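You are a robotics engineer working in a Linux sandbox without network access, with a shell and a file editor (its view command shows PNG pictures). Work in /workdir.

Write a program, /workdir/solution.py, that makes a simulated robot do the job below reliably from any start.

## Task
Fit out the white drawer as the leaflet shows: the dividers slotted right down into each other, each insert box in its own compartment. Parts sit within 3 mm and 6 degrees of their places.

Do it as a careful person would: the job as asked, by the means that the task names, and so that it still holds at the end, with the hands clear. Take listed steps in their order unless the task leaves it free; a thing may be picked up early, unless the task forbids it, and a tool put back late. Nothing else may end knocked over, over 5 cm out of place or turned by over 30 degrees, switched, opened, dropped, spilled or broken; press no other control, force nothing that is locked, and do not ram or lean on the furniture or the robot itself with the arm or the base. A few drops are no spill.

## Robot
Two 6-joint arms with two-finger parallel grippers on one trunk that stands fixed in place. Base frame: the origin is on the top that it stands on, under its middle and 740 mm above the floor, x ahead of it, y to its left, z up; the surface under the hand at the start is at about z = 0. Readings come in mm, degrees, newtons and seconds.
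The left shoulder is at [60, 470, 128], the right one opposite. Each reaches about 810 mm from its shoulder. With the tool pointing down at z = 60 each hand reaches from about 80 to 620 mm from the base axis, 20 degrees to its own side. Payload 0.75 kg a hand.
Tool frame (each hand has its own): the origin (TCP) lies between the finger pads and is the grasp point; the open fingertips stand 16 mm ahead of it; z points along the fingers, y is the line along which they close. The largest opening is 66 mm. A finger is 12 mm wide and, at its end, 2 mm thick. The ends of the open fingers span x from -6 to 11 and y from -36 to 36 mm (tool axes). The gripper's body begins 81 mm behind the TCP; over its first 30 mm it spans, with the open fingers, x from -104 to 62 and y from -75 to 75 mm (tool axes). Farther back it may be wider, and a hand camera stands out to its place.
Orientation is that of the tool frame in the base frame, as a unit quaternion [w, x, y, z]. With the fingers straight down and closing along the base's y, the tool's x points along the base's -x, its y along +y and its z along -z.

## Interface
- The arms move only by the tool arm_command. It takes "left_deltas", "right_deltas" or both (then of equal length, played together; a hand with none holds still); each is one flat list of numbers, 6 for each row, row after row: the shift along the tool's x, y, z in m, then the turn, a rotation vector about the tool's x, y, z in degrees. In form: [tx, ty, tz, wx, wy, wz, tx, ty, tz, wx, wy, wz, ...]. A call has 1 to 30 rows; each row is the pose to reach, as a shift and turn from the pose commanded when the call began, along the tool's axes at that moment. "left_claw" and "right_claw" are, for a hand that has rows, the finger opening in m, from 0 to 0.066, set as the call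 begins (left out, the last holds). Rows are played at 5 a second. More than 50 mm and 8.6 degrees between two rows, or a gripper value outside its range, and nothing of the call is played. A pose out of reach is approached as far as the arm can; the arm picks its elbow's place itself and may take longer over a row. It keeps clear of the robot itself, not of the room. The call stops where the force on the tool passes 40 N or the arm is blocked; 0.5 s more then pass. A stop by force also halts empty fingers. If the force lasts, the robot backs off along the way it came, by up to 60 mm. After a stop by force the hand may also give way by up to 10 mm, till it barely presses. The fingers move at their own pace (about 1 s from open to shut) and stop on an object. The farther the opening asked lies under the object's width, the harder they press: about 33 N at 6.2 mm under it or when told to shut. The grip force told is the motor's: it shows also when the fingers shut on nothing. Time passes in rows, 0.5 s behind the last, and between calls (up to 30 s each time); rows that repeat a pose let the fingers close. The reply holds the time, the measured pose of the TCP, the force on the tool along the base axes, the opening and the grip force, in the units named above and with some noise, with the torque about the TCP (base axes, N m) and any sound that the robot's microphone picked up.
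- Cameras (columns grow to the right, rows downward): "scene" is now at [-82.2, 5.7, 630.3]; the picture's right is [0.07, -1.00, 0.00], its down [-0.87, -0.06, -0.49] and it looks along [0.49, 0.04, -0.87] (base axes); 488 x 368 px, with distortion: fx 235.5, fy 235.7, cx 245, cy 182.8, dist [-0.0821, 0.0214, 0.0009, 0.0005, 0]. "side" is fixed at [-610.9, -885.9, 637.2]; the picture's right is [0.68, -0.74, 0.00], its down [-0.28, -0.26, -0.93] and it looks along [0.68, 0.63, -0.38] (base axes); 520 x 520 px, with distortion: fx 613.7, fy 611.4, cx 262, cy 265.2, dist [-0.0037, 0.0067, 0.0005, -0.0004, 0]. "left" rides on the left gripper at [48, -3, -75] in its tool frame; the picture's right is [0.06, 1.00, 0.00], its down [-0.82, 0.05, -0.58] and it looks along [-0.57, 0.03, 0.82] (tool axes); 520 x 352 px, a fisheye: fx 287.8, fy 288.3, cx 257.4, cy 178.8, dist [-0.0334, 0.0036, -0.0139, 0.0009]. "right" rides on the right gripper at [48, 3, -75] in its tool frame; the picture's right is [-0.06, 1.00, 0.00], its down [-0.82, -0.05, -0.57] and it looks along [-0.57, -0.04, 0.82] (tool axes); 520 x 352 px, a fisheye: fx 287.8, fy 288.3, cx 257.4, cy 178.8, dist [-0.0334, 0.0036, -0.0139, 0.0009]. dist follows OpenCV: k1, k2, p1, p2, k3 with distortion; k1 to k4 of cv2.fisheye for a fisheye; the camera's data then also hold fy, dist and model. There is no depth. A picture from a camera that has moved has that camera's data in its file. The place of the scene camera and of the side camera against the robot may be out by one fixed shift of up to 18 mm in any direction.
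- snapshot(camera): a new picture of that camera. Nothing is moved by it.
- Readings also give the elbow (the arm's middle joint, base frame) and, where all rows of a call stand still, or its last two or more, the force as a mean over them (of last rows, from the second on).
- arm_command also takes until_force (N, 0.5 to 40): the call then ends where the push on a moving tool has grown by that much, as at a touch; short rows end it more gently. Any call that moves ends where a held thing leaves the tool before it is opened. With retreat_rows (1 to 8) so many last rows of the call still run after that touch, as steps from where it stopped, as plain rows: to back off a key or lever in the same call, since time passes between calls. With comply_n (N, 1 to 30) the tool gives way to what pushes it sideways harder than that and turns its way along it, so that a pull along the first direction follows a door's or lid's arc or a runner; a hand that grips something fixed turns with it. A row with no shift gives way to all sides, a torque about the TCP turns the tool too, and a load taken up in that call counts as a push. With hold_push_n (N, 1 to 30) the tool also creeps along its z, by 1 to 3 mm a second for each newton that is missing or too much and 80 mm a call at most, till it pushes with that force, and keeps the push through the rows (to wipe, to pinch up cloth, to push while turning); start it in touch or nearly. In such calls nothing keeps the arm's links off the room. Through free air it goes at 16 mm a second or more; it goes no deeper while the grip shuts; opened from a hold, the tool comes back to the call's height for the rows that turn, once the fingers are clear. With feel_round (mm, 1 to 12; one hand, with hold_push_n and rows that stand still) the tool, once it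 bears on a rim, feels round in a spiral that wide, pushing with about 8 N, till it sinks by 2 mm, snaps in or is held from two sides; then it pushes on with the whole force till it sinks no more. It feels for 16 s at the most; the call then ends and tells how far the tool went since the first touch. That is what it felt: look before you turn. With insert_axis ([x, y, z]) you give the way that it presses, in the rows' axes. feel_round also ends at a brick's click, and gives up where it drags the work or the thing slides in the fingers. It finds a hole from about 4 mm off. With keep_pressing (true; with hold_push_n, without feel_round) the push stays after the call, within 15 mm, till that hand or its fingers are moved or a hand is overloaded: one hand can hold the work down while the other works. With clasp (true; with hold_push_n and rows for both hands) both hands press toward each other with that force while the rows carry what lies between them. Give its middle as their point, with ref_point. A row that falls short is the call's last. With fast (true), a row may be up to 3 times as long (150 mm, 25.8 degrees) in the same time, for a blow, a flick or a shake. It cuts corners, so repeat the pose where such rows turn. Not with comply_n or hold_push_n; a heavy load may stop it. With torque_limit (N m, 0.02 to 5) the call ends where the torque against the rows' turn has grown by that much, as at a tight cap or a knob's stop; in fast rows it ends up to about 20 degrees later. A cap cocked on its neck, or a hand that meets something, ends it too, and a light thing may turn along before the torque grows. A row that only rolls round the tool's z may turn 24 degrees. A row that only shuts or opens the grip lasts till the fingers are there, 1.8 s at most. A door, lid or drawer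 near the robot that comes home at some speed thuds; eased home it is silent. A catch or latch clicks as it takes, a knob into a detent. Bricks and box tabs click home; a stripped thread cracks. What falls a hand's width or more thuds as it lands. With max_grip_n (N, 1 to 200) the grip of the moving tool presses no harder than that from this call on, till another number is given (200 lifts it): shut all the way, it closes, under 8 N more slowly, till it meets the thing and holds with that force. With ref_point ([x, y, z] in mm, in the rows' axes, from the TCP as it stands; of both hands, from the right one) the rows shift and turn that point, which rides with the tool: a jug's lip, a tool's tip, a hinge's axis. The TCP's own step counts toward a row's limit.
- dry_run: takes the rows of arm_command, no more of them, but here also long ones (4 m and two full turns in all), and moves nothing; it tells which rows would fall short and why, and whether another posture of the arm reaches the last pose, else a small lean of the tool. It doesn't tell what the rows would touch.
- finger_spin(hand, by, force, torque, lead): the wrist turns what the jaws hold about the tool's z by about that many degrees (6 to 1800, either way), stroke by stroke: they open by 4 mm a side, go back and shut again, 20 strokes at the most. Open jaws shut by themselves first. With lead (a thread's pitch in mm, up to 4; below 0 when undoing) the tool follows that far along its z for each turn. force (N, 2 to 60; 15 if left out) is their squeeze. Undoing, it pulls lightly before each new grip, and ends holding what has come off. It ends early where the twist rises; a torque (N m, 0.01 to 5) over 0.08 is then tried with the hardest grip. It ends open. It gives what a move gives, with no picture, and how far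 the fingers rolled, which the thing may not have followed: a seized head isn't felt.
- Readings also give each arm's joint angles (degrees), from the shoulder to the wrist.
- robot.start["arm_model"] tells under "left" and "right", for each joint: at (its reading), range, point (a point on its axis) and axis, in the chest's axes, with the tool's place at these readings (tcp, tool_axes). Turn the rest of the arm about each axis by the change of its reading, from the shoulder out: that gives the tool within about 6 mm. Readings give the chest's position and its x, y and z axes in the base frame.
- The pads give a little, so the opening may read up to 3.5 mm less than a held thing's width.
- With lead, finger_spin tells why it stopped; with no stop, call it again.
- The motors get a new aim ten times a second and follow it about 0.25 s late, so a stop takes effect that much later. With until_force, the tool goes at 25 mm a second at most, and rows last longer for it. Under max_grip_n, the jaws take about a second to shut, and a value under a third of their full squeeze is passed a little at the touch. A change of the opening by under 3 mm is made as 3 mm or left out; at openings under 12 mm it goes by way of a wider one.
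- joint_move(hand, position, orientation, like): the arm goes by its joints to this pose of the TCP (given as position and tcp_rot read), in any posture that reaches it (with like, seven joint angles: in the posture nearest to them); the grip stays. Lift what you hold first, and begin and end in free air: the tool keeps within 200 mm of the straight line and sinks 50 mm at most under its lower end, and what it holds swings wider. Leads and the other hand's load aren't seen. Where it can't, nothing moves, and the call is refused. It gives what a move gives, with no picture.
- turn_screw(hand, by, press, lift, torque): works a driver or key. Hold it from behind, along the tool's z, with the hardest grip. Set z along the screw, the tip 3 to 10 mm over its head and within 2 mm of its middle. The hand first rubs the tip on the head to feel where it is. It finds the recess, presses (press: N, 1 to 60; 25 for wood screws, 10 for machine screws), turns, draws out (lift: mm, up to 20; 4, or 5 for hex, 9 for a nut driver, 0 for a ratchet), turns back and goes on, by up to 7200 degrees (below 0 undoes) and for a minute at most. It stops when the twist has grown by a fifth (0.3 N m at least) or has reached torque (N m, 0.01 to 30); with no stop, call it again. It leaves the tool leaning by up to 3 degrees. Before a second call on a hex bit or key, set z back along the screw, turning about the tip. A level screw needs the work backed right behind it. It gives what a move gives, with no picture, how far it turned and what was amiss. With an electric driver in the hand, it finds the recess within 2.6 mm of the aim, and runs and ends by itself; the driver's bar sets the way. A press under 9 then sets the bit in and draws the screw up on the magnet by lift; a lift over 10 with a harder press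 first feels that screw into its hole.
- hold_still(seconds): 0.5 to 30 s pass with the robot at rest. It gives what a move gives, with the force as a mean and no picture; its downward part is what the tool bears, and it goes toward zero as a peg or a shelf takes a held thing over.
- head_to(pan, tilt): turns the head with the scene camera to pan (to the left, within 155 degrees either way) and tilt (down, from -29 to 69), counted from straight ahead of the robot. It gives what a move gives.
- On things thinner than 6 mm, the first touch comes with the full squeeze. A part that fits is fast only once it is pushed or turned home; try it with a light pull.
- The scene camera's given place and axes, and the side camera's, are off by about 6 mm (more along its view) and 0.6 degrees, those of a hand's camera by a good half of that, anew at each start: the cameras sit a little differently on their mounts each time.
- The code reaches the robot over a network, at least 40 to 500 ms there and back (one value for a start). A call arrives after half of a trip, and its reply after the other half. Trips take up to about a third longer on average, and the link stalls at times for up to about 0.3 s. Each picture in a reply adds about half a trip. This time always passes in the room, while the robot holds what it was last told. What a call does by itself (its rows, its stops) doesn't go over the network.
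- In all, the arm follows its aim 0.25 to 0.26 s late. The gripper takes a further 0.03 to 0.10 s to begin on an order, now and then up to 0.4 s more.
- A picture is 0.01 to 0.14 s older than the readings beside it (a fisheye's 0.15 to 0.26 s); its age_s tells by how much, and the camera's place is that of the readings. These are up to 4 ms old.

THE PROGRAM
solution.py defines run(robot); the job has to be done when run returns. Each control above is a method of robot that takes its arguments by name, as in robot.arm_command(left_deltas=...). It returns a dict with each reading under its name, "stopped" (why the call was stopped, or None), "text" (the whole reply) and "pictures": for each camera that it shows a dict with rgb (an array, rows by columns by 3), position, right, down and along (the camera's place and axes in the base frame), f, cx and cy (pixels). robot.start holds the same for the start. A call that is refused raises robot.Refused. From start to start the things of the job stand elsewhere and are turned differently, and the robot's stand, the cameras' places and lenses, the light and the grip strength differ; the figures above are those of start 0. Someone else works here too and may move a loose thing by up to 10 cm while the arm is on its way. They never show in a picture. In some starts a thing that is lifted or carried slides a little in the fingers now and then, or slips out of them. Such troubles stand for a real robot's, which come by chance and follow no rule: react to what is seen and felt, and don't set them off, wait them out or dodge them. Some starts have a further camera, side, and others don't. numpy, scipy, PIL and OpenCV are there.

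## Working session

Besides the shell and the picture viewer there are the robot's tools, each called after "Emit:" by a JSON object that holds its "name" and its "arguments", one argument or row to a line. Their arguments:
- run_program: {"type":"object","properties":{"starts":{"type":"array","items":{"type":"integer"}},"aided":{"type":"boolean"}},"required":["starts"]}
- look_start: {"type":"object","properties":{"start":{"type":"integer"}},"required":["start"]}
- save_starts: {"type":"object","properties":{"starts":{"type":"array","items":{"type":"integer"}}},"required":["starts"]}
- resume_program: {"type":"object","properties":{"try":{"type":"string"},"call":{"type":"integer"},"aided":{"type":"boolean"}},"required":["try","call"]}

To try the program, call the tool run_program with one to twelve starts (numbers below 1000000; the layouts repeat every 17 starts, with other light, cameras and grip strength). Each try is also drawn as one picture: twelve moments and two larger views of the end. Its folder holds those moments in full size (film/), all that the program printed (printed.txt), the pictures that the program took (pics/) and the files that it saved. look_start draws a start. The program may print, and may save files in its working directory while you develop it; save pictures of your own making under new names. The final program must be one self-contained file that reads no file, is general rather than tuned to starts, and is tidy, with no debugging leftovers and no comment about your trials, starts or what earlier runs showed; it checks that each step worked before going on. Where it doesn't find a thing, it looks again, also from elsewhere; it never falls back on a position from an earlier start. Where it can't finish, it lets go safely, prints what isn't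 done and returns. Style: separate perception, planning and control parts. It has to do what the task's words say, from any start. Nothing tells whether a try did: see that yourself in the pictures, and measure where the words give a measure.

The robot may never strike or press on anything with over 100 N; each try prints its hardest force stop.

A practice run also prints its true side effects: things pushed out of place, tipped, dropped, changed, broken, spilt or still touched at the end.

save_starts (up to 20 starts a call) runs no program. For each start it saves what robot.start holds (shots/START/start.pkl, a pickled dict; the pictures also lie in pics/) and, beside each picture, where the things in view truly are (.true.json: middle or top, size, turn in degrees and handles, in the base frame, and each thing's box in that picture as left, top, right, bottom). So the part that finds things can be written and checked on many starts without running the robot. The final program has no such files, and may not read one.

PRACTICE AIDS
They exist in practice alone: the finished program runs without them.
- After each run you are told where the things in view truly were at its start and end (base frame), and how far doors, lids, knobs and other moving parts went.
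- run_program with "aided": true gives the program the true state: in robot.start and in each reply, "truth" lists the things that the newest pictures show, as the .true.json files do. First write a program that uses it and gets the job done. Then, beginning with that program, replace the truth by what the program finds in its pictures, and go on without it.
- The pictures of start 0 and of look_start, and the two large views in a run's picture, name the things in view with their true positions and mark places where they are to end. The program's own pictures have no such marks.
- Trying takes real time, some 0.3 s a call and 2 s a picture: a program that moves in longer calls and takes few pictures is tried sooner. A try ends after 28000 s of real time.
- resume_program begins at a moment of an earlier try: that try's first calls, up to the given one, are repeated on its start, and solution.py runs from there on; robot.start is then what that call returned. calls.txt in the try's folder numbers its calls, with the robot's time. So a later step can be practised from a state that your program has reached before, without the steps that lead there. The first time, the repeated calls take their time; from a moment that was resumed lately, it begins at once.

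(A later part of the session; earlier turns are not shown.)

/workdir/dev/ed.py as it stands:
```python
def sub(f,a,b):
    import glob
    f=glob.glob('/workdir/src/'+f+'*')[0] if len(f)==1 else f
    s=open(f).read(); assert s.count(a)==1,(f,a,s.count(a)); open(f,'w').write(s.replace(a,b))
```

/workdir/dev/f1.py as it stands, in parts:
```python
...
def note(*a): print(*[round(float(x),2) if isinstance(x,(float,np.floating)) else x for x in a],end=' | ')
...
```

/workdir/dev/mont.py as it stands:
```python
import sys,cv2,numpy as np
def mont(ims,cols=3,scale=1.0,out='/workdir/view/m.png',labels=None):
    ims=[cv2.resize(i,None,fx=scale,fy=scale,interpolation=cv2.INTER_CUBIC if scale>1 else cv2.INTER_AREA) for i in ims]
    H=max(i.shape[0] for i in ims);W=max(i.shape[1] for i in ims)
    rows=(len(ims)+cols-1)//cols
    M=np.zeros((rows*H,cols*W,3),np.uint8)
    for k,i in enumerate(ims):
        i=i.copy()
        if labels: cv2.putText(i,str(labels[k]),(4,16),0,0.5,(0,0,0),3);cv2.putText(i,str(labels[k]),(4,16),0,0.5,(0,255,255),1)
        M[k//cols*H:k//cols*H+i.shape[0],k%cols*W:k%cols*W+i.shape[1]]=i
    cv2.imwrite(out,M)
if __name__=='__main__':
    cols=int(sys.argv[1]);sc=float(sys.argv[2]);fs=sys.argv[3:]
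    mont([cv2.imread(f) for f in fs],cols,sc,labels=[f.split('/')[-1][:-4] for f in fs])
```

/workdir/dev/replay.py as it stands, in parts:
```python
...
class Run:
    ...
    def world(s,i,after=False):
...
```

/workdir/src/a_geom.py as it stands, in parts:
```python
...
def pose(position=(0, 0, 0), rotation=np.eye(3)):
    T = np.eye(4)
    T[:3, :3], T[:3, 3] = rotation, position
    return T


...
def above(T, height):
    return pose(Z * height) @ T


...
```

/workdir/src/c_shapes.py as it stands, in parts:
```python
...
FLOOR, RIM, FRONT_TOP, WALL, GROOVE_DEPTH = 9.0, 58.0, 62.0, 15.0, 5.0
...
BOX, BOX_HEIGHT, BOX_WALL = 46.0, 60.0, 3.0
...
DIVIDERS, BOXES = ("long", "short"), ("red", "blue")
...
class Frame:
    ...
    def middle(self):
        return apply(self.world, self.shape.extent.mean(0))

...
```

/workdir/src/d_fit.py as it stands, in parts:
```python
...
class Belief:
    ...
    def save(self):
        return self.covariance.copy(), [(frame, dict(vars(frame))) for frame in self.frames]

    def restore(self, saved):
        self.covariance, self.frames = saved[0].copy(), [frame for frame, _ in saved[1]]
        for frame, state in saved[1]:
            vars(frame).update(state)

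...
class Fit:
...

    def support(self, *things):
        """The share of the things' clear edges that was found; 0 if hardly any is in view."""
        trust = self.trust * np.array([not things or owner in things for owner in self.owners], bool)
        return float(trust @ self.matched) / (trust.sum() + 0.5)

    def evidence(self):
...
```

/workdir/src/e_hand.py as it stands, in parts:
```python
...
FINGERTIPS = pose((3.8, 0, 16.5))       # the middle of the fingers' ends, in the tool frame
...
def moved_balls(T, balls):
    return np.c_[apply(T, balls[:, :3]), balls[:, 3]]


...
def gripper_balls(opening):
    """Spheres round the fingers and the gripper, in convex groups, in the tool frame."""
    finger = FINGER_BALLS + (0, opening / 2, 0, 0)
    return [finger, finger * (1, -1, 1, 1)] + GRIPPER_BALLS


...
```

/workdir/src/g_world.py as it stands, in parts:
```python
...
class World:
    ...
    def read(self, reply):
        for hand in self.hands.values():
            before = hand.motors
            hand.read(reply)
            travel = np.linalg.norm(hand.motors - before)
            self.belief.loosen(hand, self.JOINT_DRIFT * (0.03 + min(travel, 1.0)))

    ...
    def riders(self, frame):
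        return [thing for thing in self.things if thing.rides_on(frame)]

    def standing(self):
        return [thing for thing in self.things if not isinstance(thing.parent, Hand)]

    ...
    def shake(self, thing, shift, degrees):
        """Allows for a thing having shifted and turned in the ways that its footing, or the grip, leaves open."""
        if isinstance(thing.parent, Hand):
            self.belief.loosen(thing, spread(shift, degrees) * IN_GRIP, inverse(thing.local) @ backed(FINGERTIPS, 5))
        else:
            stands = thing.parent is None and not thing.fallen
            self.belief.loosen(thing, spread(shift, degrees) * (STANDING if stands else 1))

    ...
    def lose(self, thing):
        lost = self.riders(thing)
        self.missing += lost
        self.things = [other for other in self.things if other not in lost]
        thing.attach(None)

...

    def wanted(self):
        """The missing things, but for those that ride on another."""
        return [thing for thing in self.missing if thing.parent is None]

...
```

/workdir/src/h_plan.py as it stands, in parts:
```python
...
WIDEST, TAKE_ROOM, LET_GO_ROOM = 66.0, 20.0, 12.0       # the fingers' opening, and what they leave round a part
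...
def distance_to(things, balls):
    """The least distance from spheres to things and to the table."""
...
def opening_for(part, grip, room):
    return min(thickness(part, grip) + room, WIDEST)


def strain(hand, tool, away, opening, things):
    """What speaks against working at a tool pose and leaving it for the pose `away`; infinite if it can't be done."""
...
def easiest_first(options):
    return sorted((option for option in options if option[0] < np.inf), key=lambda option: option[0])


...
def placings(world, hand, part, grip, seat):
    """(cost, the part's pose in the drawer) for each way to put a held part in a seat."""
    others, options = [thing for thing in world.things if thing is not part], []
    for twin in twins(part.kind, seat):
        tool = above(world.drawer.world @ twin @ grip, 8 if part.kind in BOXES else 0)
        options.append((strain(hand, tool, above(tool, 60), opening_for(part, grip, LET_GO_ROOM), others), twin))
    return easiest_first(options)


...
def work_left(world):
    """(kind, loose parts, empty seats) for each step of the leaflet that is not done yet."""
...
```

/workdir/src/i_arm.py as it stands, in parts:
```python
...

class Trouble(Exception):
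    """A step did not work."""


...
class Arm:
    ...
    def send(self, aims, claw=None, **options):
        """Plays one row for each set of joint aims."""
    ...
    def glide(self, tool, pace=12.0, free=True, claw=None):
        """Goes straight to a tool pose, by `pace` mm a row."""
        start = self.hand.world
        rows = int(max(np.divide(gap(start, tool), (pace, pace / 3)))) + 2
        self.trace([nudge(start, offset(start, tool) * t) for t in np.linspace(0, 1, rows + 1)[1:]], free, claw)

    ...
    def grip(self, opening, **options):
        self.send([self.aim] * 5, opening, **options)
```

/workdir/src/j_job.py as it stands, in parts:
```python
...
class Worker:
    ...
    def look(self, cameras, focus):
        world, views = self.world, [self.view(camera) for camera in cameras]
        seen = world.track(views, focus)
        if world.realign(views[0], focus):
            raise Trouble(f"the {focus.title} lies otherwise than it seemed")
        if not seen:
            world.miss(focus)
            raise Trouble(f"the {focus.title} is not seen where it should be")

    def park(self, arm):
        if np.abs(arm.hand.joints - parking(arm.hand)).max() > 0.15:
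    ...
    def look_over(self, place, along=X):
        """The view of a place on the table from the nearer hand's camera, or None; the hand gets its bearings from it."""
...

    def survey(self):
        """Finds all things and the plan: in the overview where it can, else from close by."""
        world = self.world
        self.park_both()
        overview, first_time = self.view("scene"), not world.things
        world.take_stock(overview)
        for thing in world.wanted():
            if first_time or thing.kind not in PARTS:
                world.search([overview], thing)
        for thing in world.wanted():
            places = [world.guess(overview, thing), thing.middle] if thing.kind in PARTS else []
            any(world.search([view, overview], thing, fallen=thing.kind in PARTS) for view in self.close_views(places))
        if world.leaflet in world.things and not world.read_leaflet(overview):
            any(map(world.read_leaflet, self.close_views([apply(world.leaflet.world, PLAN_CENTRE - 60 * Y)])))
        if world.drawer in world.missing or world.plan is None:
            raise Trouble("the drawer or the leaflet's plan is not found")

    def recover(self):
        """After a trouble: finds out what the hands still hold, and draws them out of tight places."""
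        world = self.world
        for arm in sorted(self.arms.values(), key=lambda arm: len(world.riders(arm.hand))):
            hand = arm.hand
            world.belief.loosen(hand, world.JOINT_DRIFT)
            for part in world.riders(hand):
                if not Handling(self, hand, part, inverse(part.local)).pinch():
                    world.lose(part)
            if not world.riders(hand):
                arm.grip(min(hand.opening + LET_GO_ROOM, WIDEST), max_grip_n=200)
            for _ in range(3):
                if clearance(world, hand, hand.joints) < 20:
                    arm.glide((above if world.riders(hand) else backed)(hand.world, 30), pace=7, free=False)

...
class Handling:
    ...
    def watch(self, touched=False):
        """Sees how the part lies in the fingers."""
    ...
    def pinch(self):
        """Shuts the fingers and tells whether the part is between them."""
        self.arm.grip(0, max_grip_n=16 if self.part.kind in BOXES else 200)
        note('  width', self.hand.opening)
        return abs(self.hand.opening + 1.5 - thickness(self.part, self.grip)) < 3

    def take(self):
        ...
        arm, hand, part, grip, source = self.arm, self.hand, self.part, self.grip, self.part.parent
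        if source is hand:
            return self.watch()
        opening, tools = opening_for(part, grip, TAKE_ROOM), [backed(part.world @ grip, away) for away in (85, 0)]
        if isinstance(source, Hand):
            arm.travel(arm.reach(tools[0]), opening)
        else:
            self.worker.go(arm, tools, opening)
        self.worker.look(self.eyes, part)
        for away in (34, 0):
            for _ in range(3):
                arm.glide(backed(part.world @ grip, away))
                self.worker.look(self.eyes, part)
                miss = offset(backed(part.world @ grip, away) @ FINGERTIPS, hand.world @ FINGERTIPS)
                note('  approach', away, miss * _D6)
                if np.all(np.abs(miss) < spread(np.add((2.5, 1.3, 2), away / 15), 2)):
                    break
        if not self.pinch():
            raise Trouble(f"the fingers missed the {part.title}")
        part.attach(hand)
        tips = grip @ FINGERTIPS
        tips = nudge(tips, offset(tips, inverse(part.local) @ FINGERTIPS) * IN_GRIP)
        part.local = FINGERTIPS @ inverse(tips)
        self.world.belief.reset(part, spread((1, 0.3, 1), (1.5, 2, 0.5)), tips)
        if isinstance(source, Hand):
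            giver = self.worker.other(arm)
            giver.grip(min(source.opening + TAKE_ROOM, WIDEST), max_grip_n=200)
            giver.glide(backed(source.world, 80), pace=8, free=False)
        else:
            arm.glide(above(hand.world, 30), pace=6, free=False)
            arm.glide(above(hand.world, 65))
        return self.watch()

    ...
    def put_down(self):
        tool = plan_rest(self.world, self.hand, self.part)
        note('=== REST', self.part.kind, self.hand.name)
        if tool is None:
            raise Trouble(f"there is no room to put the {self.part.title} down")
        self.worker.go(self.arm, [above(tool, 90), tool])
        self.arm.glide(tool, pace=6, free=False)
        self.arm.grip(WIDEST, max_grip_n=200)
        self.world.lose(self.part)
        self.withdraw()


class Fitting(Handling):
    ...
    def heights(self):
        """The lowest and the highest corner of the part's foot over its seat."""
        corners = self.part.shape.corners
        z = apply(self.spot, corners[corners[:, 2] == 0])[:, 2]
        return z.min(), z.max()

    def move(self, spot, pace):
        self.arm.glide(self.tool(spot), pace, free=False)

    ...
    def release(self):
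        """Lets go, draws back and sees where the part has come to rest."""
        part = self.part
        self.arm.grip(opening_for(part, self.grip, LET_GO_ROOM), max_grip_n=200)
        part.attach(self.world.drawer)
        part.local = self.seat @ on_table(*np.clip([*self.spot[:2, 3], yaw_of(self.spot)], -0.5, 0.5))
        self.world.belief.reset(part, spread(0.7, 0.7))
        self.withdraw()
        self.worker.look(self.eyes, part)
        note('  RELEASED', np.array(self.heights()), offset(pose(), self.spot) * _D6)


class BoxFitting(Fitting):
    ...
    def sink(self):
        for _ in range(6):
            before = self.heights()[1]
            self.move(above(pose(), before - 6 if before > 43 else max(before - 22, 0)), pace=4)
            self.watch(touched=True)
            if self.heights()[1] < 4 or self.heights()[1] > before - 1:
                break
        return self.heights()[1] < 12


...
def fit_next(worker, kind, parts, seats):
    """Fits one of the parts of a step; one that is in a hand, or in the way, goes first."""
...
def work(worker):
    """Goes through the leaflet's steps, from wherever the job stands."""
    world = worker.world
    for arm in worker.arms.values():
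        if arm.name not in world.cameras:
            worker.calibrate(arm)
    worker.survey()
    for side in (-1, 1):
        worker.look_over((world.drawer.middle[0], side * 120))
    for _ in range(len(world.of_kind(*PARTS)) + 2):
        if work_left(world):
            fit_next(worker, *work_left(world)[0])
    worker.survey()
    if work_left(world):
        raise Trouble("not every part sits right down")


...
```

```bash
cd /workdir && cat > dev/i1.py <<'E'
exec(open('/workdir/dev/replay.py').read())
import re
for d in sys.argv[1:]:
    R=Run(d); L=open(d+'/log.txt').read().split('\n')
    idx=[int(L[i-1].split()[3]) for i,l in enumerate(L) if 'RELEASED' in l]
    print('##',d)
    for i in idx[4::2]:
        W,views,f=R.world(i,after=True)
        parts=W.riders(W.drawer)
        for v in views:
            s=W.belief.save()
            for p in parts[1:]: W.shake(p,1.0,0.7)
            fit=W.belief.fit([v],W.things,parts,(7,3,3))
            print(i,' '.join('%s %.2f/%2d z%.1f'%(p.kind[0],fit.support(p),fit.trust[fit.owners==p].sum(),p.local[2,3]-FLOOR) for p in parts[1:]))
            W.belief.restore(s)
E
python dev/i1.py runs/018_start{105,116,117,123,139,149} runs/013_start{15,22}
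```

```text
## runs/018_start105
74 l 0.98/22 z-0.1 l 0.98/45 z-0.3 s 0.97/14 z-0.5 s 0.95/ 9 z-0.8 s 0.97/17 z-0.7
74 l 0.99/49 z-1.1 l 0.99/40 z-0.3 s 0.96/18 z-0.1 s 0.93/17 z0.4 s 0.98/22 z-0.0
104 l 0.98/29 z-0.1 l 0.97/43 z-0.3 s 0.94/25 z-0.3 s 0.96/29 z-0.1 s 0.97/29 z-0.2 r 0.89/ 4 z0.2 r 0.96/27 z-1.7
104 l 0.98/30 z-1.0 l 0.97/40 z-0.6 s 0.93/30 z-0.2 s 0.95/30 z-0.2 s 0.93/24 z-0.3 r 0.92/12 z0.3 r 0.84/ 6 z-1.5
133 l 0.16/26 z-0.8 l 0.16/26 z-0.7 s 0.22/24 z-0.3 s 0.59/27 z0.5 s 0.41/16 z-0.9 r 0.82/16 z-0.4 b 0.66/ 8 z-1.2 r 0.50/ 9 z-0.8 b 0.88/22 z-0.7
133 l 0.15/16 z-0.4 l 0.38/20 z-1.9 s 0.93/13 z-2.5 s 0.25/ 9 z-0.3 s 0.00/ 0 z-0.3 r 0.95/10 z-0.8 b 0.05/ 4 z-1.1 r 0.12/ 6 z-0.3 b 0.39/ 6 z-1.4
## runs/018_start116
78 l 0.99/53 z-1.3 l 0.98/36 z-0.7 s 0.99/40 z0.0 s 0.96/31 z-0.5 s 0.97/15 z-0.5
78 l 0.96/24 z-1.2 l 0.97/27 z-0.7 s 0.98/21 z-0.3 s 0.94/ 7 z-0.3 s 0.97/18 z-0.2
104 l 0.93/29 z-1.1 l 0.98/25 z-0.8 s 0.89/20 z-0.8 s 0.97/15 z-0.6 r 0.91/22 z-0.8 r 0.00/ 0 z-0.8 s 0.97/25 z-0.5
104 l 0.98/44 z0.7 l 0.95/32 z0.7 s 0.93/24 z-0.0 s 0.95/24 z-0.3 r 0.94/ 8 z-1.0 r 0.95/17 z-0.7 s 0.92/25 z-0.6
## runs/018_start117
68 l 0.97/55 z-2.7 l 0.99/38 z-1.5 s 0.98/21 z-0.8 s 0.97/16 z-1.1 s 0.97/16 z-0.6
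68 l 0.98/28 z-0.5 l 0.98/31 z-0.2 s 0.97/13 z-0.1 s 0.97/17 z-0.2 s 0.94/19 z-0.6
94 l 0.98/35 z-0.6 l 0.99/33 z-0.9 s 0.98/27 z-0.2 s 0.96/26 z-0.5 s 0.98/24 z-0.4 r 0.94/20 z0.1 r 0.88/ 3 z-0.5
94 l 0.99/46 z0.4 l 0.96/30 z-0.3 s 0.96/21 z-0.5 s 0.97/22 z-0.5 s 0.97/26 z-0.5 r 0.94/ 7 z-0.7 r 0.93/11 z-0.4
121 l 0.77/ 2 z-0.2 l 0.91/40 z-1.5 s 0.96/17 z-0.5 s 0.92/14 z-0.5 s 0.97/18 z-0.4 r 0.84/ 2 z0.2 b 0.80/18 z-3.5 r 0.93/11 z-1.2 b 0.80/21 z-1.2
121 l 0.98/24 z-0.1 l 0.95/14 z0.1 s 0.98/19 z-0.5 s 0.95/10 z-0.5 s 0.93/12 z-0.6 r 0.91/ 5 z0.2 b 0.92/ 5 z-0.8 r 0.91/14 z-1.2 b 0.87/ 9 z-0.5
## runs/018_start123
115 l 0.98/23 z-0.2 l 0.99/50 z-0.1 s 0.95/ 9 z-0.6 s 0.97/15 z-1.2 s 0.91/14 z-0.1
115 l 0.99/47 z-1.4 l 0.98/45 z-0.7 s 0.98/19 z-0.0 s 0.93/26 z0.3 s 0.97/21 z-0.7
149 l 0.98/20 z-0.5 l 0.94/31 z-0.2 s 0.98/23 z-0.2 s 0.98/22 z-0.1 s 0.98/24 z-0.3 r 0.98/26 z-1.9 r 0.86/ 3 z-0.1
149 l 0.98/31 z0.1 l 0.99/36 z0.1 s 0.97/14 z-0.1 s 0.97/14 z-0.5 s 0.90/15 z0.1 r 0.94/ 7 z-0.3 r 0.88/10 z-0.6
179 l 0.96/23 z-1.1 l 0.92/24 z-0.9 s 0.98/22 z-0.3 s 0.82/19 z-0.5 s 0.95/24 z-0.4 b 0.94/25 z-0.9 r 0.85/12 z-1.1 b 0.59/ 7 z-1.3 r 0.94/15 z-1.1
179 l 0.96/27 z-0.2 l 0.98/34 z-0.2 s 0.96/30 z-0.2 s 0.95/24 z-0.6 s 0.97/18 z0.1 b 0.78/11 z-0.8 r 0.00/ 0 z-0.3 b 0.60/12 z-0.2 r 0.90/16 z-0.0
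## runs/018_start139
74 l 0.97/15 z0.1 l 0.99/47 z-0.1 s 0.96/13 z-1.1 s 0.95/ 9 z-0.8 s 0.95/17 z-0.6
74 l 0.99/49 z-1.6 l 0.99/35 z-0.3 s 0.95/15 z-0.4 s 0.97/17 z0.2 s 0.95/23 z0.2
101 l 0.98/29 z-0.2 l 0.96/41 z-0.3 s 0.98/27 z-0.1 s 0.98/28 z-0.0 s 0.94/27 z-0.3 r 0.89/ 3 z0.3 r 0.94/27 z-0.3
101 l 0.93/31 z-1.2 l 0.88/40 z-0.9 s 0.91/21 z-0.6 s 0.97/27 z-0.3 s 0.80/21 z-0.4 r 0.79/11 z-1.0 r 0.94/ 7 z-1.4
130 l 0.87/23 z-1.2 l 0.91/26 z-1.0 s 0.95/25 z-0.5 s 0.96/25 z-0.2 s 0.94/21 z-0.6 r 0.86/14 z-0.9 b 0.90/21 z0.1 r 0.83/10 z-0.9 b 0.69/ 8 z-2.3
130 l 0.89/16 z-0.5 l 0.88/15 z-0.3 s 0.83/12 z-0.1 s 0.93/10 z-0.2 s 0.65/ 0 z-0.5 r 0.80/10 z0.3 b 0.94/ 7 z-1.9 r 0.91/ 5 z-1.0 b 0.77/ 6 z-1.6
## runs/018_start149
67 l 0.97/52 z-2.1 l 0.98/39 z-1.7 s 0.96/19 z-0.5 s 0.97/15 z-1.0 s 0.96/17 z-0.8
67 l 0.97/27 z-0.2 l 0.90/26 z-0.2 s 0.92/20 z-0.6 s 0.86/19 z-0.3 s 0.92/ 7 z-0.3
94 l 0.98/30 z-0.3 l 0.99/41 z-0.3 s 0.93/29 z-0.1 s 0.96/29 z-0.2 s 0.96/22 z-0.4 r 0.90/ 4 z0.3 r 0.96/26 z-1.4
94 l 0.92/33 z-1.2 l 0.85/39 z-1.3 s 0.79/26 z-0.2 s 0.86/37 z-0.1 s 0.92/34 z0.2 r 0.95/14 z0.4 r 0.94/ 8 z-1.8
135 l 0.96/31 z-1.4 l 0.89/35 z-1.9 s 0.84/24 z-0.8 s 0.93/26 z-1.2 s 0.90/21 z-0.7 r 0.95/13 z0.9 b 0.80/ 8 z-0.1 r 0.89/11 z-2.0 b 0.86/28 z0.8
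135 l 0.97/18 z-0.7 l 0.98/23 z-0.5 s 0.93/16 z-0.3 s 0.92/20 z-0.2 s 0.98/20 z-0.1 r 0.91/ 7 z-0.4 b 0.75/10 z-0.3 r 0.58/ 4 z-0.3 b 0.78/ 7 z-1.0
## runs/013_start15
## runs/013_start22
```

```bash
cd /workdir && cp -r src old/src_018 && python - <<'E'
exec(open('dev/ed.py').read())
sub('h','''        tool = above(world.drawer.world @ twin @ grip, 8 if part.kind in BOXES else 0)
        options.append((strain(hand, tool, above(tool, 60), opening_for(part, grip, LET_GO_ROOM), others), twin))
    return easiest_first(options)
''','''        lift = max(FRONT_TOP + 2 - (twin @ grip @ FINGERTIPS)[2, 3], 0) if part.kind in BOXES else 0
        tool = above(world.drawer.world @ twin @ grip, lift)
        options.append((strain(hand, tool, above(tool, 60), opening_for(part, grip, LET_GO_ROOM), others), twin))
    return easiest_first(options)


def let_go_height(world, tool):
    """How far above the pose that seats a box the tool has to stop, so that the fingers open over the walls."""
    fingers = np.vstack([finger for room in np.linspace(0, LET_GO_ROOM, 4) for finger in gripper_balls(BOX + room)[:2]])
    return next((height for height in range(30)
                 if distance_to(world.standing(), moved_balls(above(tool, height), fingers)) > 2.5), 30)
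''')
sub('i','''        self.send([self.aim] * 5, opening, **options)
''','''        self.send([self.aim] * 5, opening, **options)

    def let_go(self, room):
        """Opens by so much. Fingers that are hemmed in would lift what they press on, so they ease off and rise first."""
        before = self.hand.opening
        for _ in range(4):
            self.grip(min(before + room, WIDEST), max_grip_n=200)
            if self.hand.opening > min(before + room, WIDEST) - 2:
                return
            self.grip(max(before - 4, 0), max_grip_n=BOX_SQUEEZE)
            self.glide(above(self.hand.world, 6), pace=3, free=False)
        raise Trouble(f"the {self.name} hand's fingers do not open")
''')
sub('i','''class Trouble(Exception):''','''BOX_SQUEEZE = 16        # N


class Trouble(Exception):''')
sub('j','max_grip_n=16 if','max_grip_n=BOX_SQUEEZE if')
sub('j','arm.grip(min(hand.opening + LET_GO_ROOM, WIDEST), max_grip_n=200)','arm.let_go(LET_GO_ROOM)')
sub('j','giver.grip(min(source.opening + TAKE_ROOM, WIDEST), max_grip_n=200)','giver.let_go(TAKE_ROOM)')
sub('j','self.arm.grip(WIDEST, max_grip_n=200)','self.arm.let_go(WIDEST)')
sub('j','self.arm.grip(opening_for(part, self.grip, LET_GO_ROOM), max_grip_n=200)','self.arm.let_go(LET_GO_ROOM)')
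sub('j','''            before = self.heights()[1]
            self.move(above(pose(), before - 6 if before > 43 else max(before - 22, 0)), pace=4)
            self.watch(touched=True)
            if self.heights()[1] < 4 or self.heights()[1] > before - 1:
                break
        return self.heights()[1] < 12
''','''            before, lowest = self.heights()[1], let_go_height(self.world, self.tool(pose()))
            self.move(above(pose(), before - 6 if before > 43 else max(before - 22, lowest)), pace=4)
            self.watch(touched=True)
            if not lowest + 3 < self.heights()[1] < before - 1:
                break
        return self.heights()[1] < lowest + 8
''')
sub('j','''            raise Trouble(f"the {focus.title} is not seen where it should be")
''','''            raise Trouble(f"the {focus.title} is not seen where it should be")
        return views
''')
sub('j','''        self.worker.look(self.eyes, part)
        note('  RELEASED\'''','''        self.worker.inspect(self.worker.look(self.eyes, part))
        note('  RELEASED\'''')
sub('j','''    def survey(self):''','''    def inspect(self, views):
        gone = self.world.inspect(views)
        if gone:
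            raise Trouble(f"a {gone[0].title} is not in its place")

    def inspect_drawer(self):
        """Looks into the drawer with each hand."""
        for side in (-1, 1):
            view = self.look_over((self.world.drawer.middle[0], side * 120))
            if view:
                self.inspect([view])

    def survey(self):''')
sub('j','''    for side in (-1, 1):
        worker.look_over((world.drawer.middle[0], side * 120))
    for _ in''','''    worker.inspect_drawer()
    for _ in''')
sub('j','''            fit_next(worker, *work_left(world)[0])
    worker.survey()''','''            fit_next(worker, *work_left(world)[0])
    worker.inspect_drawer()
    worker.survey()''')
sub('g','''    def wanted(self):''','''    def inspect(self, views):
        """Counts as missing, and returns, the parts that close views should show in the drawer and don't."""
        parts = [thing for thing in self.things if thing.parent is self.drawer]
        for part in parts:
            self.shake(part, 0.5, 0.4)
        fit = self.belief.fit(views, self.things, [self.drawer] + parts, (7, 3, 3))
        note('inspect', fit.support(self.drawer), *['%s %.2f/%d z%.1f' % (p.kind[0], fit.support(p), fit.in_view(p).sum(), p.local[2, 3] - FLOOR) for p in parts])
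        gone = [part for part in parts if fit.in_view(part).sum() > 5 and fit.support(part) < fit.support(self.drawer) - 0.45]
        for part in gone:
            self.lose(part)
        return gone

    def wanted(self):''')
sub('d','''    def support(self, *things):
        """The share of the things' clear edges that was found; 0 if hardly any is in view."""
        trust = self.trust * np.array([not things or owner in things for owner in self.owners], bool)
        return float(trust @ self.matched) / (trust.sum() + 0.5)
''','''    def in_view(self, *things):
        """The weight of each probe on a clear edge of the things, or of any thing."""
        return self.trust * np.array([not things or owner in things for owner in self.owners], bool)

    def support(self, *things):
        """The share of those edges that was found; 0 if hardly any is in view."""
        weights = self.in_view(*things)
        return float(weights @ self.matched) / (weights.sum() + 0.5)
''')
E
grep -n "NOTSEEN\|TROUBLE" runs/018_start{123,149,117,139,143,36}/log.txt | cut -c1-220; python dev/mont.py 3 0.85 runs/018_start105/o1{19,20,21,22,23,24}_right.jpg
```

```text
runs/018_start123/log.txt:307:[367 662s] NOTSEEN 117 red sup 0.00 all 0.28 blur 1.0; sup 0.26 all 0.45 blur 4.6; sup 0.26 all 0.45 blur 13.6; l[0. 0. 0. 0. 0. 0.] f [0. 0. 0. 0. 0. 0.]
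runs/018_start123/log.txt:308:[367 662s] TROUBLE the red insert box is not seen where it should be
runs/018_start149/log.txt:262:[324 625s] NOTSEEN 111 blue sup 0.03 all 0.43 blur 1.0; sup 0.07 all 0.45 blur 4.6; sup 0.19 all 0.52 blur 13.6; l[0. 0. 0. 0. 0. 0.] f [0. 0. 0. 0. 0. 0.]
runs/018_start149/log.txt:263:[324 625s] TROUBLE the blue insert box is not seen where it should be
runs/018_start149/log.txt:277:[341 682s] NOTSEEN 117 blue sup 0.48 all 0.48 blur 1.4; sup 0.51 all 0.51 blur 5.9; sup 0.52 all 0.52 blur 17.3; l[0. 0. 0. 0. 0. 0.] f [0. 0. 0. 0. 0. 0.]
runs/018_start149/log.txt:278:[341 682s] TROUBLE the blue insert box is not seen where it should be
runs/018_start36/log.txt:231:[289 471s] TROUBLE stopped in row 7 (left hand): the held thing left the tool; the commanded pose is now the measured one
```

View /workdir/view/m.png

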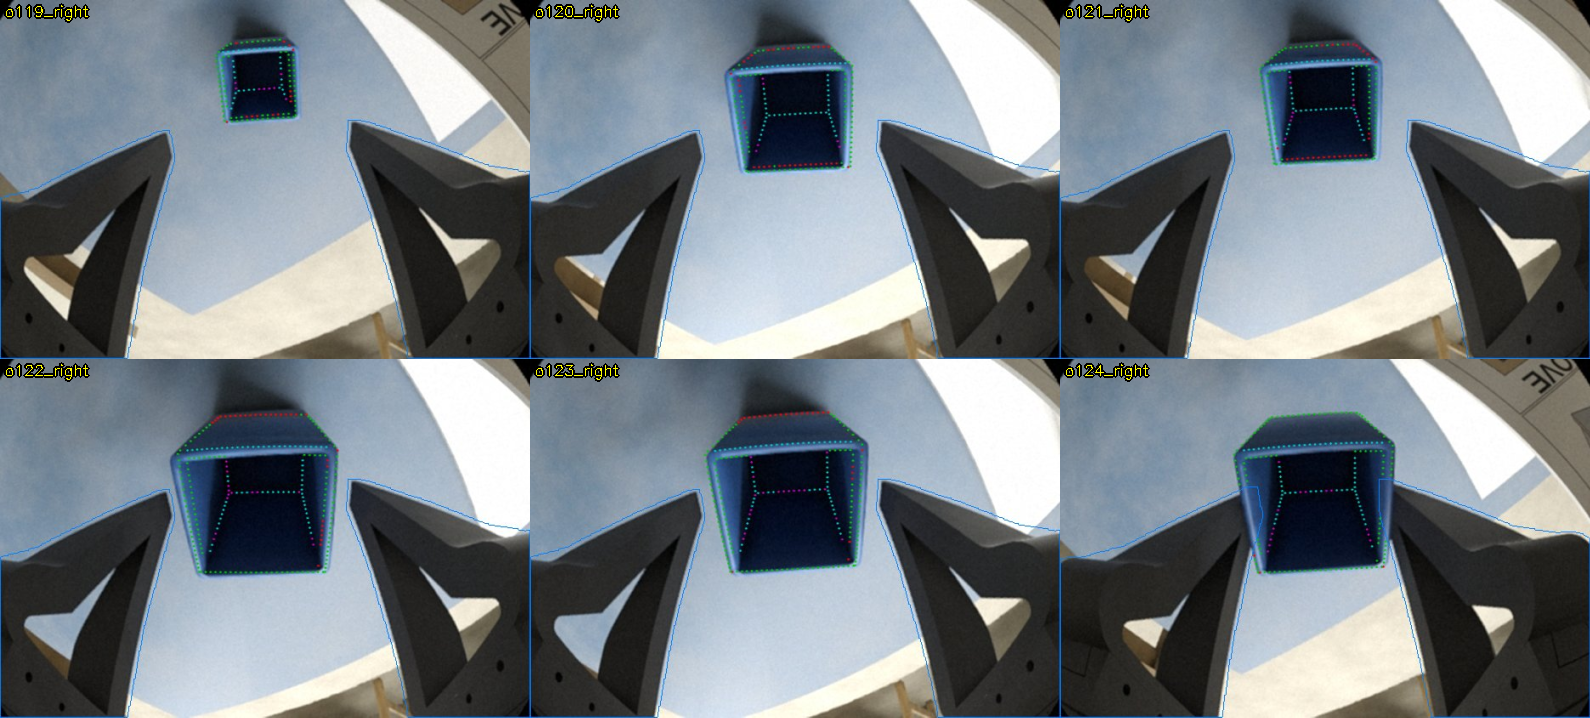

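```bash
cd /workdir && sed -n 300,322p runs/018_start123/log.txt | cut -c1-220; sed -n 256,296p runs/018_start149/log.txt | cut -c1-220; python dev/mont.py 3 0.85 runs/018_start123/o11{5,6,7}_left.jpg runs/018_start149/o1{10,11,15,16,17}_left.jpg
```

```text
[354 638s]   at [16.6 17.8] [-0.7  0.  17.2  0.4  0.4  0.1] F [-1.4  1.1 -0.1] grip [-0.1  0.3 -1.9 -0.5 -4.9  0.3]
[357 642s] LOOK 114 short sup 0.96 all 0.98 blur 4.9; l[ 0.2 -0.  -0.2  0.1  0.   0. ] r[ 0.2 -0.1  0.2 -0.  -0.  -0. ] f [ 0.2  0.1 -0.5  0.3 -0.1  0. ]
[357 642s]   at [0. 0.] [ 0.7 -0.7  0.   0.   0.   0.1] F [ 1.5 -1.5 11.9] grip [-0.3  0.3 -2.2 -0.8 -5.1  0.5]
[362 650s] LOOK 115 short sup 0.98 all 0.98 blur 3.0; l[-0.4  0.1  0.2 -0.1 -0.1 -0.2] r[ 0.2  0.3 -0.  -0.  -0.  -0.1] f [-0.  -0.4  0.   0.   0.   0.1]
[362 650s]   RELEASED [0. 0.] [ 0.5 -0.9  0.   0.   0.   0.1]
[362 650s] === FIT red left grip [ 0.  0. 47.] 0.00 seat [-81. -54.] -90.00
[365 659s] LOOK 116 red sup 0.98 all 0.89 blur 5.0; l[ 1.8  0.4 -0.6 -0.1 -0.9  0.1] f [ 0.3 -0.5 -0.   0.  -0.  -0.3]
[367 662s] NOTSEEN 117 red sup 0.00 all 0.28 blur 1.0; sup 0.26 all 0.45 blur 4.6; sup 0.26 all 0.45 blur 13.6; l[0. 0. 0. 0. 0. 0.] f [0. 0. 0. 0. 0. 0.]
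[367 662s] TROUBLE the red insert box is not seen where it should be
[372 676s] stock drawer 0.99 long holder 0.93 long 0.94 long 0.97 short holder 0.90 short 0.71 short 0.77 short 0.58 blue 0.96 red 0.96 blue 0.91 leaflet 0.00
[374 682s] LOOK 118 long holder sup 0.99 all 0.93 blur 11.2; l[-1.5 -0.1 -0.2 -0.4 -0.3  0.1] f [-0.1  0.1 -0.   0.   0.  -0.1]
[374 682s] search red 0.81 0.98 2415.08
[374 682s] ! found red [363.5 395.9  31.1] 135.21 2.12
[374 682s] SEARCH 119 True
[377 694s] LOOK 120 short holder sup 0.97 all 0.97 blur 12.5; r[-2.2 -0.4 -1.3 -0.  -0.2 -0.1] f [ 0.3  0.5  0.  -0.   0.  -0. ]
[380 704s] LOOK 121 drawer sup 0.98 all 0.97 blur 8.6; l[ 2.1 -0.1  1.3 -0.1 -0.6 -0. ] f [-0.   0.2  0.   0.   0.  -0. ]
[380 704s] === FIT red left grip [ 0.  0. 47.] 0.00 seat [-81. -54.] -90.00
[382 710s] LOOK 122 red sup 0.95 all 0.95 blur 5.4; l[-0.6 -0.2 -4.4  0.  -0.6  0. ] f [ 0.1 -1.3  0.8 -2.5 -0.7  0.6]
[384 713s] LOOK 123 red sup 0.97 all 0.96 blur 1.3; l[ 0.9  0.4  0.9  0.1 -0.1 -0.1] f [ 0.  -0.1  0.1 -0.   0.2  0. ]
[384 713s]   approach 34 [ 0.6  1.4  1.3 -0.1 -0.1 -0. ]
[386 715s] LOOK 124 red sup 0.99 all 0.97 blur 0.7; l[ 0.2 -0.   0.4  0.  -0.   0. ] f [-0.  -0.1  0.1  0.   0.1  0. ]
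[386 715s]   approach 0 [ 0.5  0.1 -0.5 -0.2  0.1 -0.1]
[387 718s]   width 44.50
[315 608s] LOOK 108 blue sup 0.88 all 0.93 blur 1.9; r[ 0.1 -0.   0.1 -0.  -0.  -0.1] l[-0. -0. -0.  0.  0.  0.] f [ 0.4 -0.1  0.  -0.1 -0.4  0. ]
[315 608s]   at [1.  1.5] [ 0.6  0.   1.3  0.2 -0.5 -0. ] F [-0.   0.2  1.3] grip [-2.3  0.3 -0.4 -0.5 -1.   1.7]
[320 616s] LOOK 109 blue sup 0.89 all 0.95 blur 1.4; r[-0.3 -0.1 -0.4 -0.   0.1  0.1] l[-0.   0.   0.1  0.  -0.  -0. ] f [-0.   0.7 -0.3 -0.  -0.3 -0.2]
[320 616s]   RELEASED [-0.4 -0.1] [ 0.1  0.2 -0.3 -0.  -0.3 -0.3]
[320 616s] === FIT blue left grip [ 0.  0. 47.] 10.00 seat [-27.   0.] 180.00
[322 622s] HARDLY 110 blue sup 0.80 all 0.91 blur 5.4; sup 0.79 all 0.90 blur 7.0; sup 0.79 all 0.90 blur 14.8; l[ 0.2  0.2 -0.2 -0.2 -0.1  0. ] f [-0.2  0.  -0.   0.  -0.  -0.1]
[324 625s] NOTSEEN 111 blue sup 0.03 all 0.43 blur 1.0; sup 0.07 all 0.45 blur 4.6; sup 0.19 all 0.52 blur 13.6; l[0. 0. 0. 0. 0. 0.] f [0. 0. 0. 0. 0. 0.]
[324 625s] TROUBLE the blue insert box is not seen where it should be
[329 639s] stock drawer 0.98 long holder 0.71 long 0.94 long 0.94 short holder 0.78 short 0.75 short 0.64 short 0.59 red 0.74 blue 0.49 red 0.74 leaflet 0.00
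[329 639s] search long holder 0.58 0.71
[329 639s] found long holder [202.  249.9  11. ] 89.67 0.01
[329 639s] search short holder 0.62 0.82
[329 639s] found short holder [ 181. -272.   11.] 71.75 0.01
[331 650s] LOOK 112 drawer sup 0.96 all 0.97 blur 12.0; l[ 0.1 -0.2 -0.2  0.2 -0.   0.1] f [ 0.1  0.  -0.   0.  -0.  -0. ]
[331 650s] search blue 0.69 0.91 2663.39
[331 650s] ! found blue [431.8 108.5  29.2] 117.85 86.31
[331 650s] SEARCH 113 True
[334 664s] LOOK 114 drawer sup 0.95 all 0.96 blur 12.0; r[ 0.9  0.6 -0.4 -0.2 -0.1 -0.1] f [ 0.1 -0.  -0.  -0.   0.   0.1]
[337 674s] LOOK 115 long holder sup 0.98 all 0.91 blur 7.5; l[-0.5  0.1 -1.1  0.1 -0.1 -0.1] f [ 0.2 -0.4  0.   0.  -0.  -0.1]
[337 674s] === HANDOVER blue left [ 0.  3. 30.] [-0. -1.  0.]
[339 678s] HARDLY 116 blue sup 0.56 all 0.43 blur 4.4; sup 0.60 all 0.58 blur 7.1; sup 0.60 all 0.60 blur 17.6; l[ 2.3 -1.8 -5.1  0.9  0.5 -0.1] f [ 1.6 -3.1  2.8  0.3 -4.4  0.2]
[341 682s] NOTSEEN 117 blue sup 0.48 all 0.48 blur 1.4; sup 0.51 all 0.51 blur 5.9; sup 0.52 all 0.52 blur 17.3; l[0. 0. 0. 0. 0. 0.] f [0. 0. 0. 0. 0. 0.]
[341 682s] TROUBLE the blue insert box is not seen where it should be
[345 691s] stock drawer 0.97 long 0.90 long 0.97 short 0.81 short 0.63 short 0.52 red 0.79 blue 0.49 red 0.74 leaflet 0.00 long holder 0.72 short holder 0.81
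[345 691s] search long holder 0.58 0.71
[345 691s] found long holder [202.3 250.2  11. ] 89.71 0.00
[345 691s] search short holder 0.61 0.81
[345 691s] found short holder [ 181.3 -271.8   11. ] 71.81 0.01
[347 701s] LOOK 118 drawer sup 0.94 all 0.95 blur 12.9; l[-1.9  1.6  6.4 -1.  -0.6  0.3] f [ 0.1  0.  -0.   0.  -0.  -0. ]
[347 701s] search blue 0.74 0.91 2632.33
[347 701s] ! found blue [430.7 107.8  30.4] 115.85 0.79
[347 701s] SEARCH 119 True
[350 716s] LOOK 120 drawer sup 0.96 all 0.95 blur 12.4; r[-0.1  0.1  0.1 -0.1 -0.1 -0. ] f [ 0.1  0.   0.  -0.   0.   0.1]
[353 726s] LOOK 121 long holder sup 0.97 all 0.95 blur 7.5; l[ 0.4  0.3 -1.3  0.1  0.   0. ] f [-0.1 -0.   0.   0.  -0.  -0.1]
[353 726s] === FIT blue left grip [ 0.  0. 47.] 10.00 seat [-27.   0.] 180.00
[355 732s] HARDLY 122 blue sup 0.68 all 0.85 blur 5.4; sup 0.71 all 0.87 blur 7.0; sup 0.76 all 0.88 blur 14.9; l[ 1.   1.1 -1.2 -0.3  0.3 -0.3] f [ 0.5 -1.9 -1.  -0.9 -0.6  0.5]
[357 735s] HARDLY 123 blue sup 0.66 all 0.79 blur 1.0; sup 0.67 all 0.79 blur 4.6; sup 0.64 all 0.78 blur 13.6; l[ 0.4 -0.3  1.6  0.1 -0.  -0. ] f [-0.   0.  -0.4 -0.3 -0.5  0.1]
[357 735s]   approach 34 [ 1.9  0.3  1.7  0.2 -0.2 -0. ]
[359 738s] HARDLY 124 blue sup 0.68 all 0.71 blur 0.6; sup 0.76 all 0.78 blur 4.5; sup 0.74 all 0.77 blur 13.3; l[-0.5 -0.6  0.9 -0.  -0.1  0.1] f [-0.9  0.2 -0.   0.1 -0.1  3.2]
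[359 738s]   approach 0 [ 1.1 -0.1  0.8  0.5  0.   3.2]
[361 741s] HARDLY 125 blue sup 0.73 all 0.77 blur 0.5; sup 0.75 all 0.78 blur 4.5; sup 0.77 all 0.80 blur 13.3; l[-0.  -0.2  0.3  0.  -0.   0. ] f [-0.1 -0.  -0.   0.1  0.   0.1]
```

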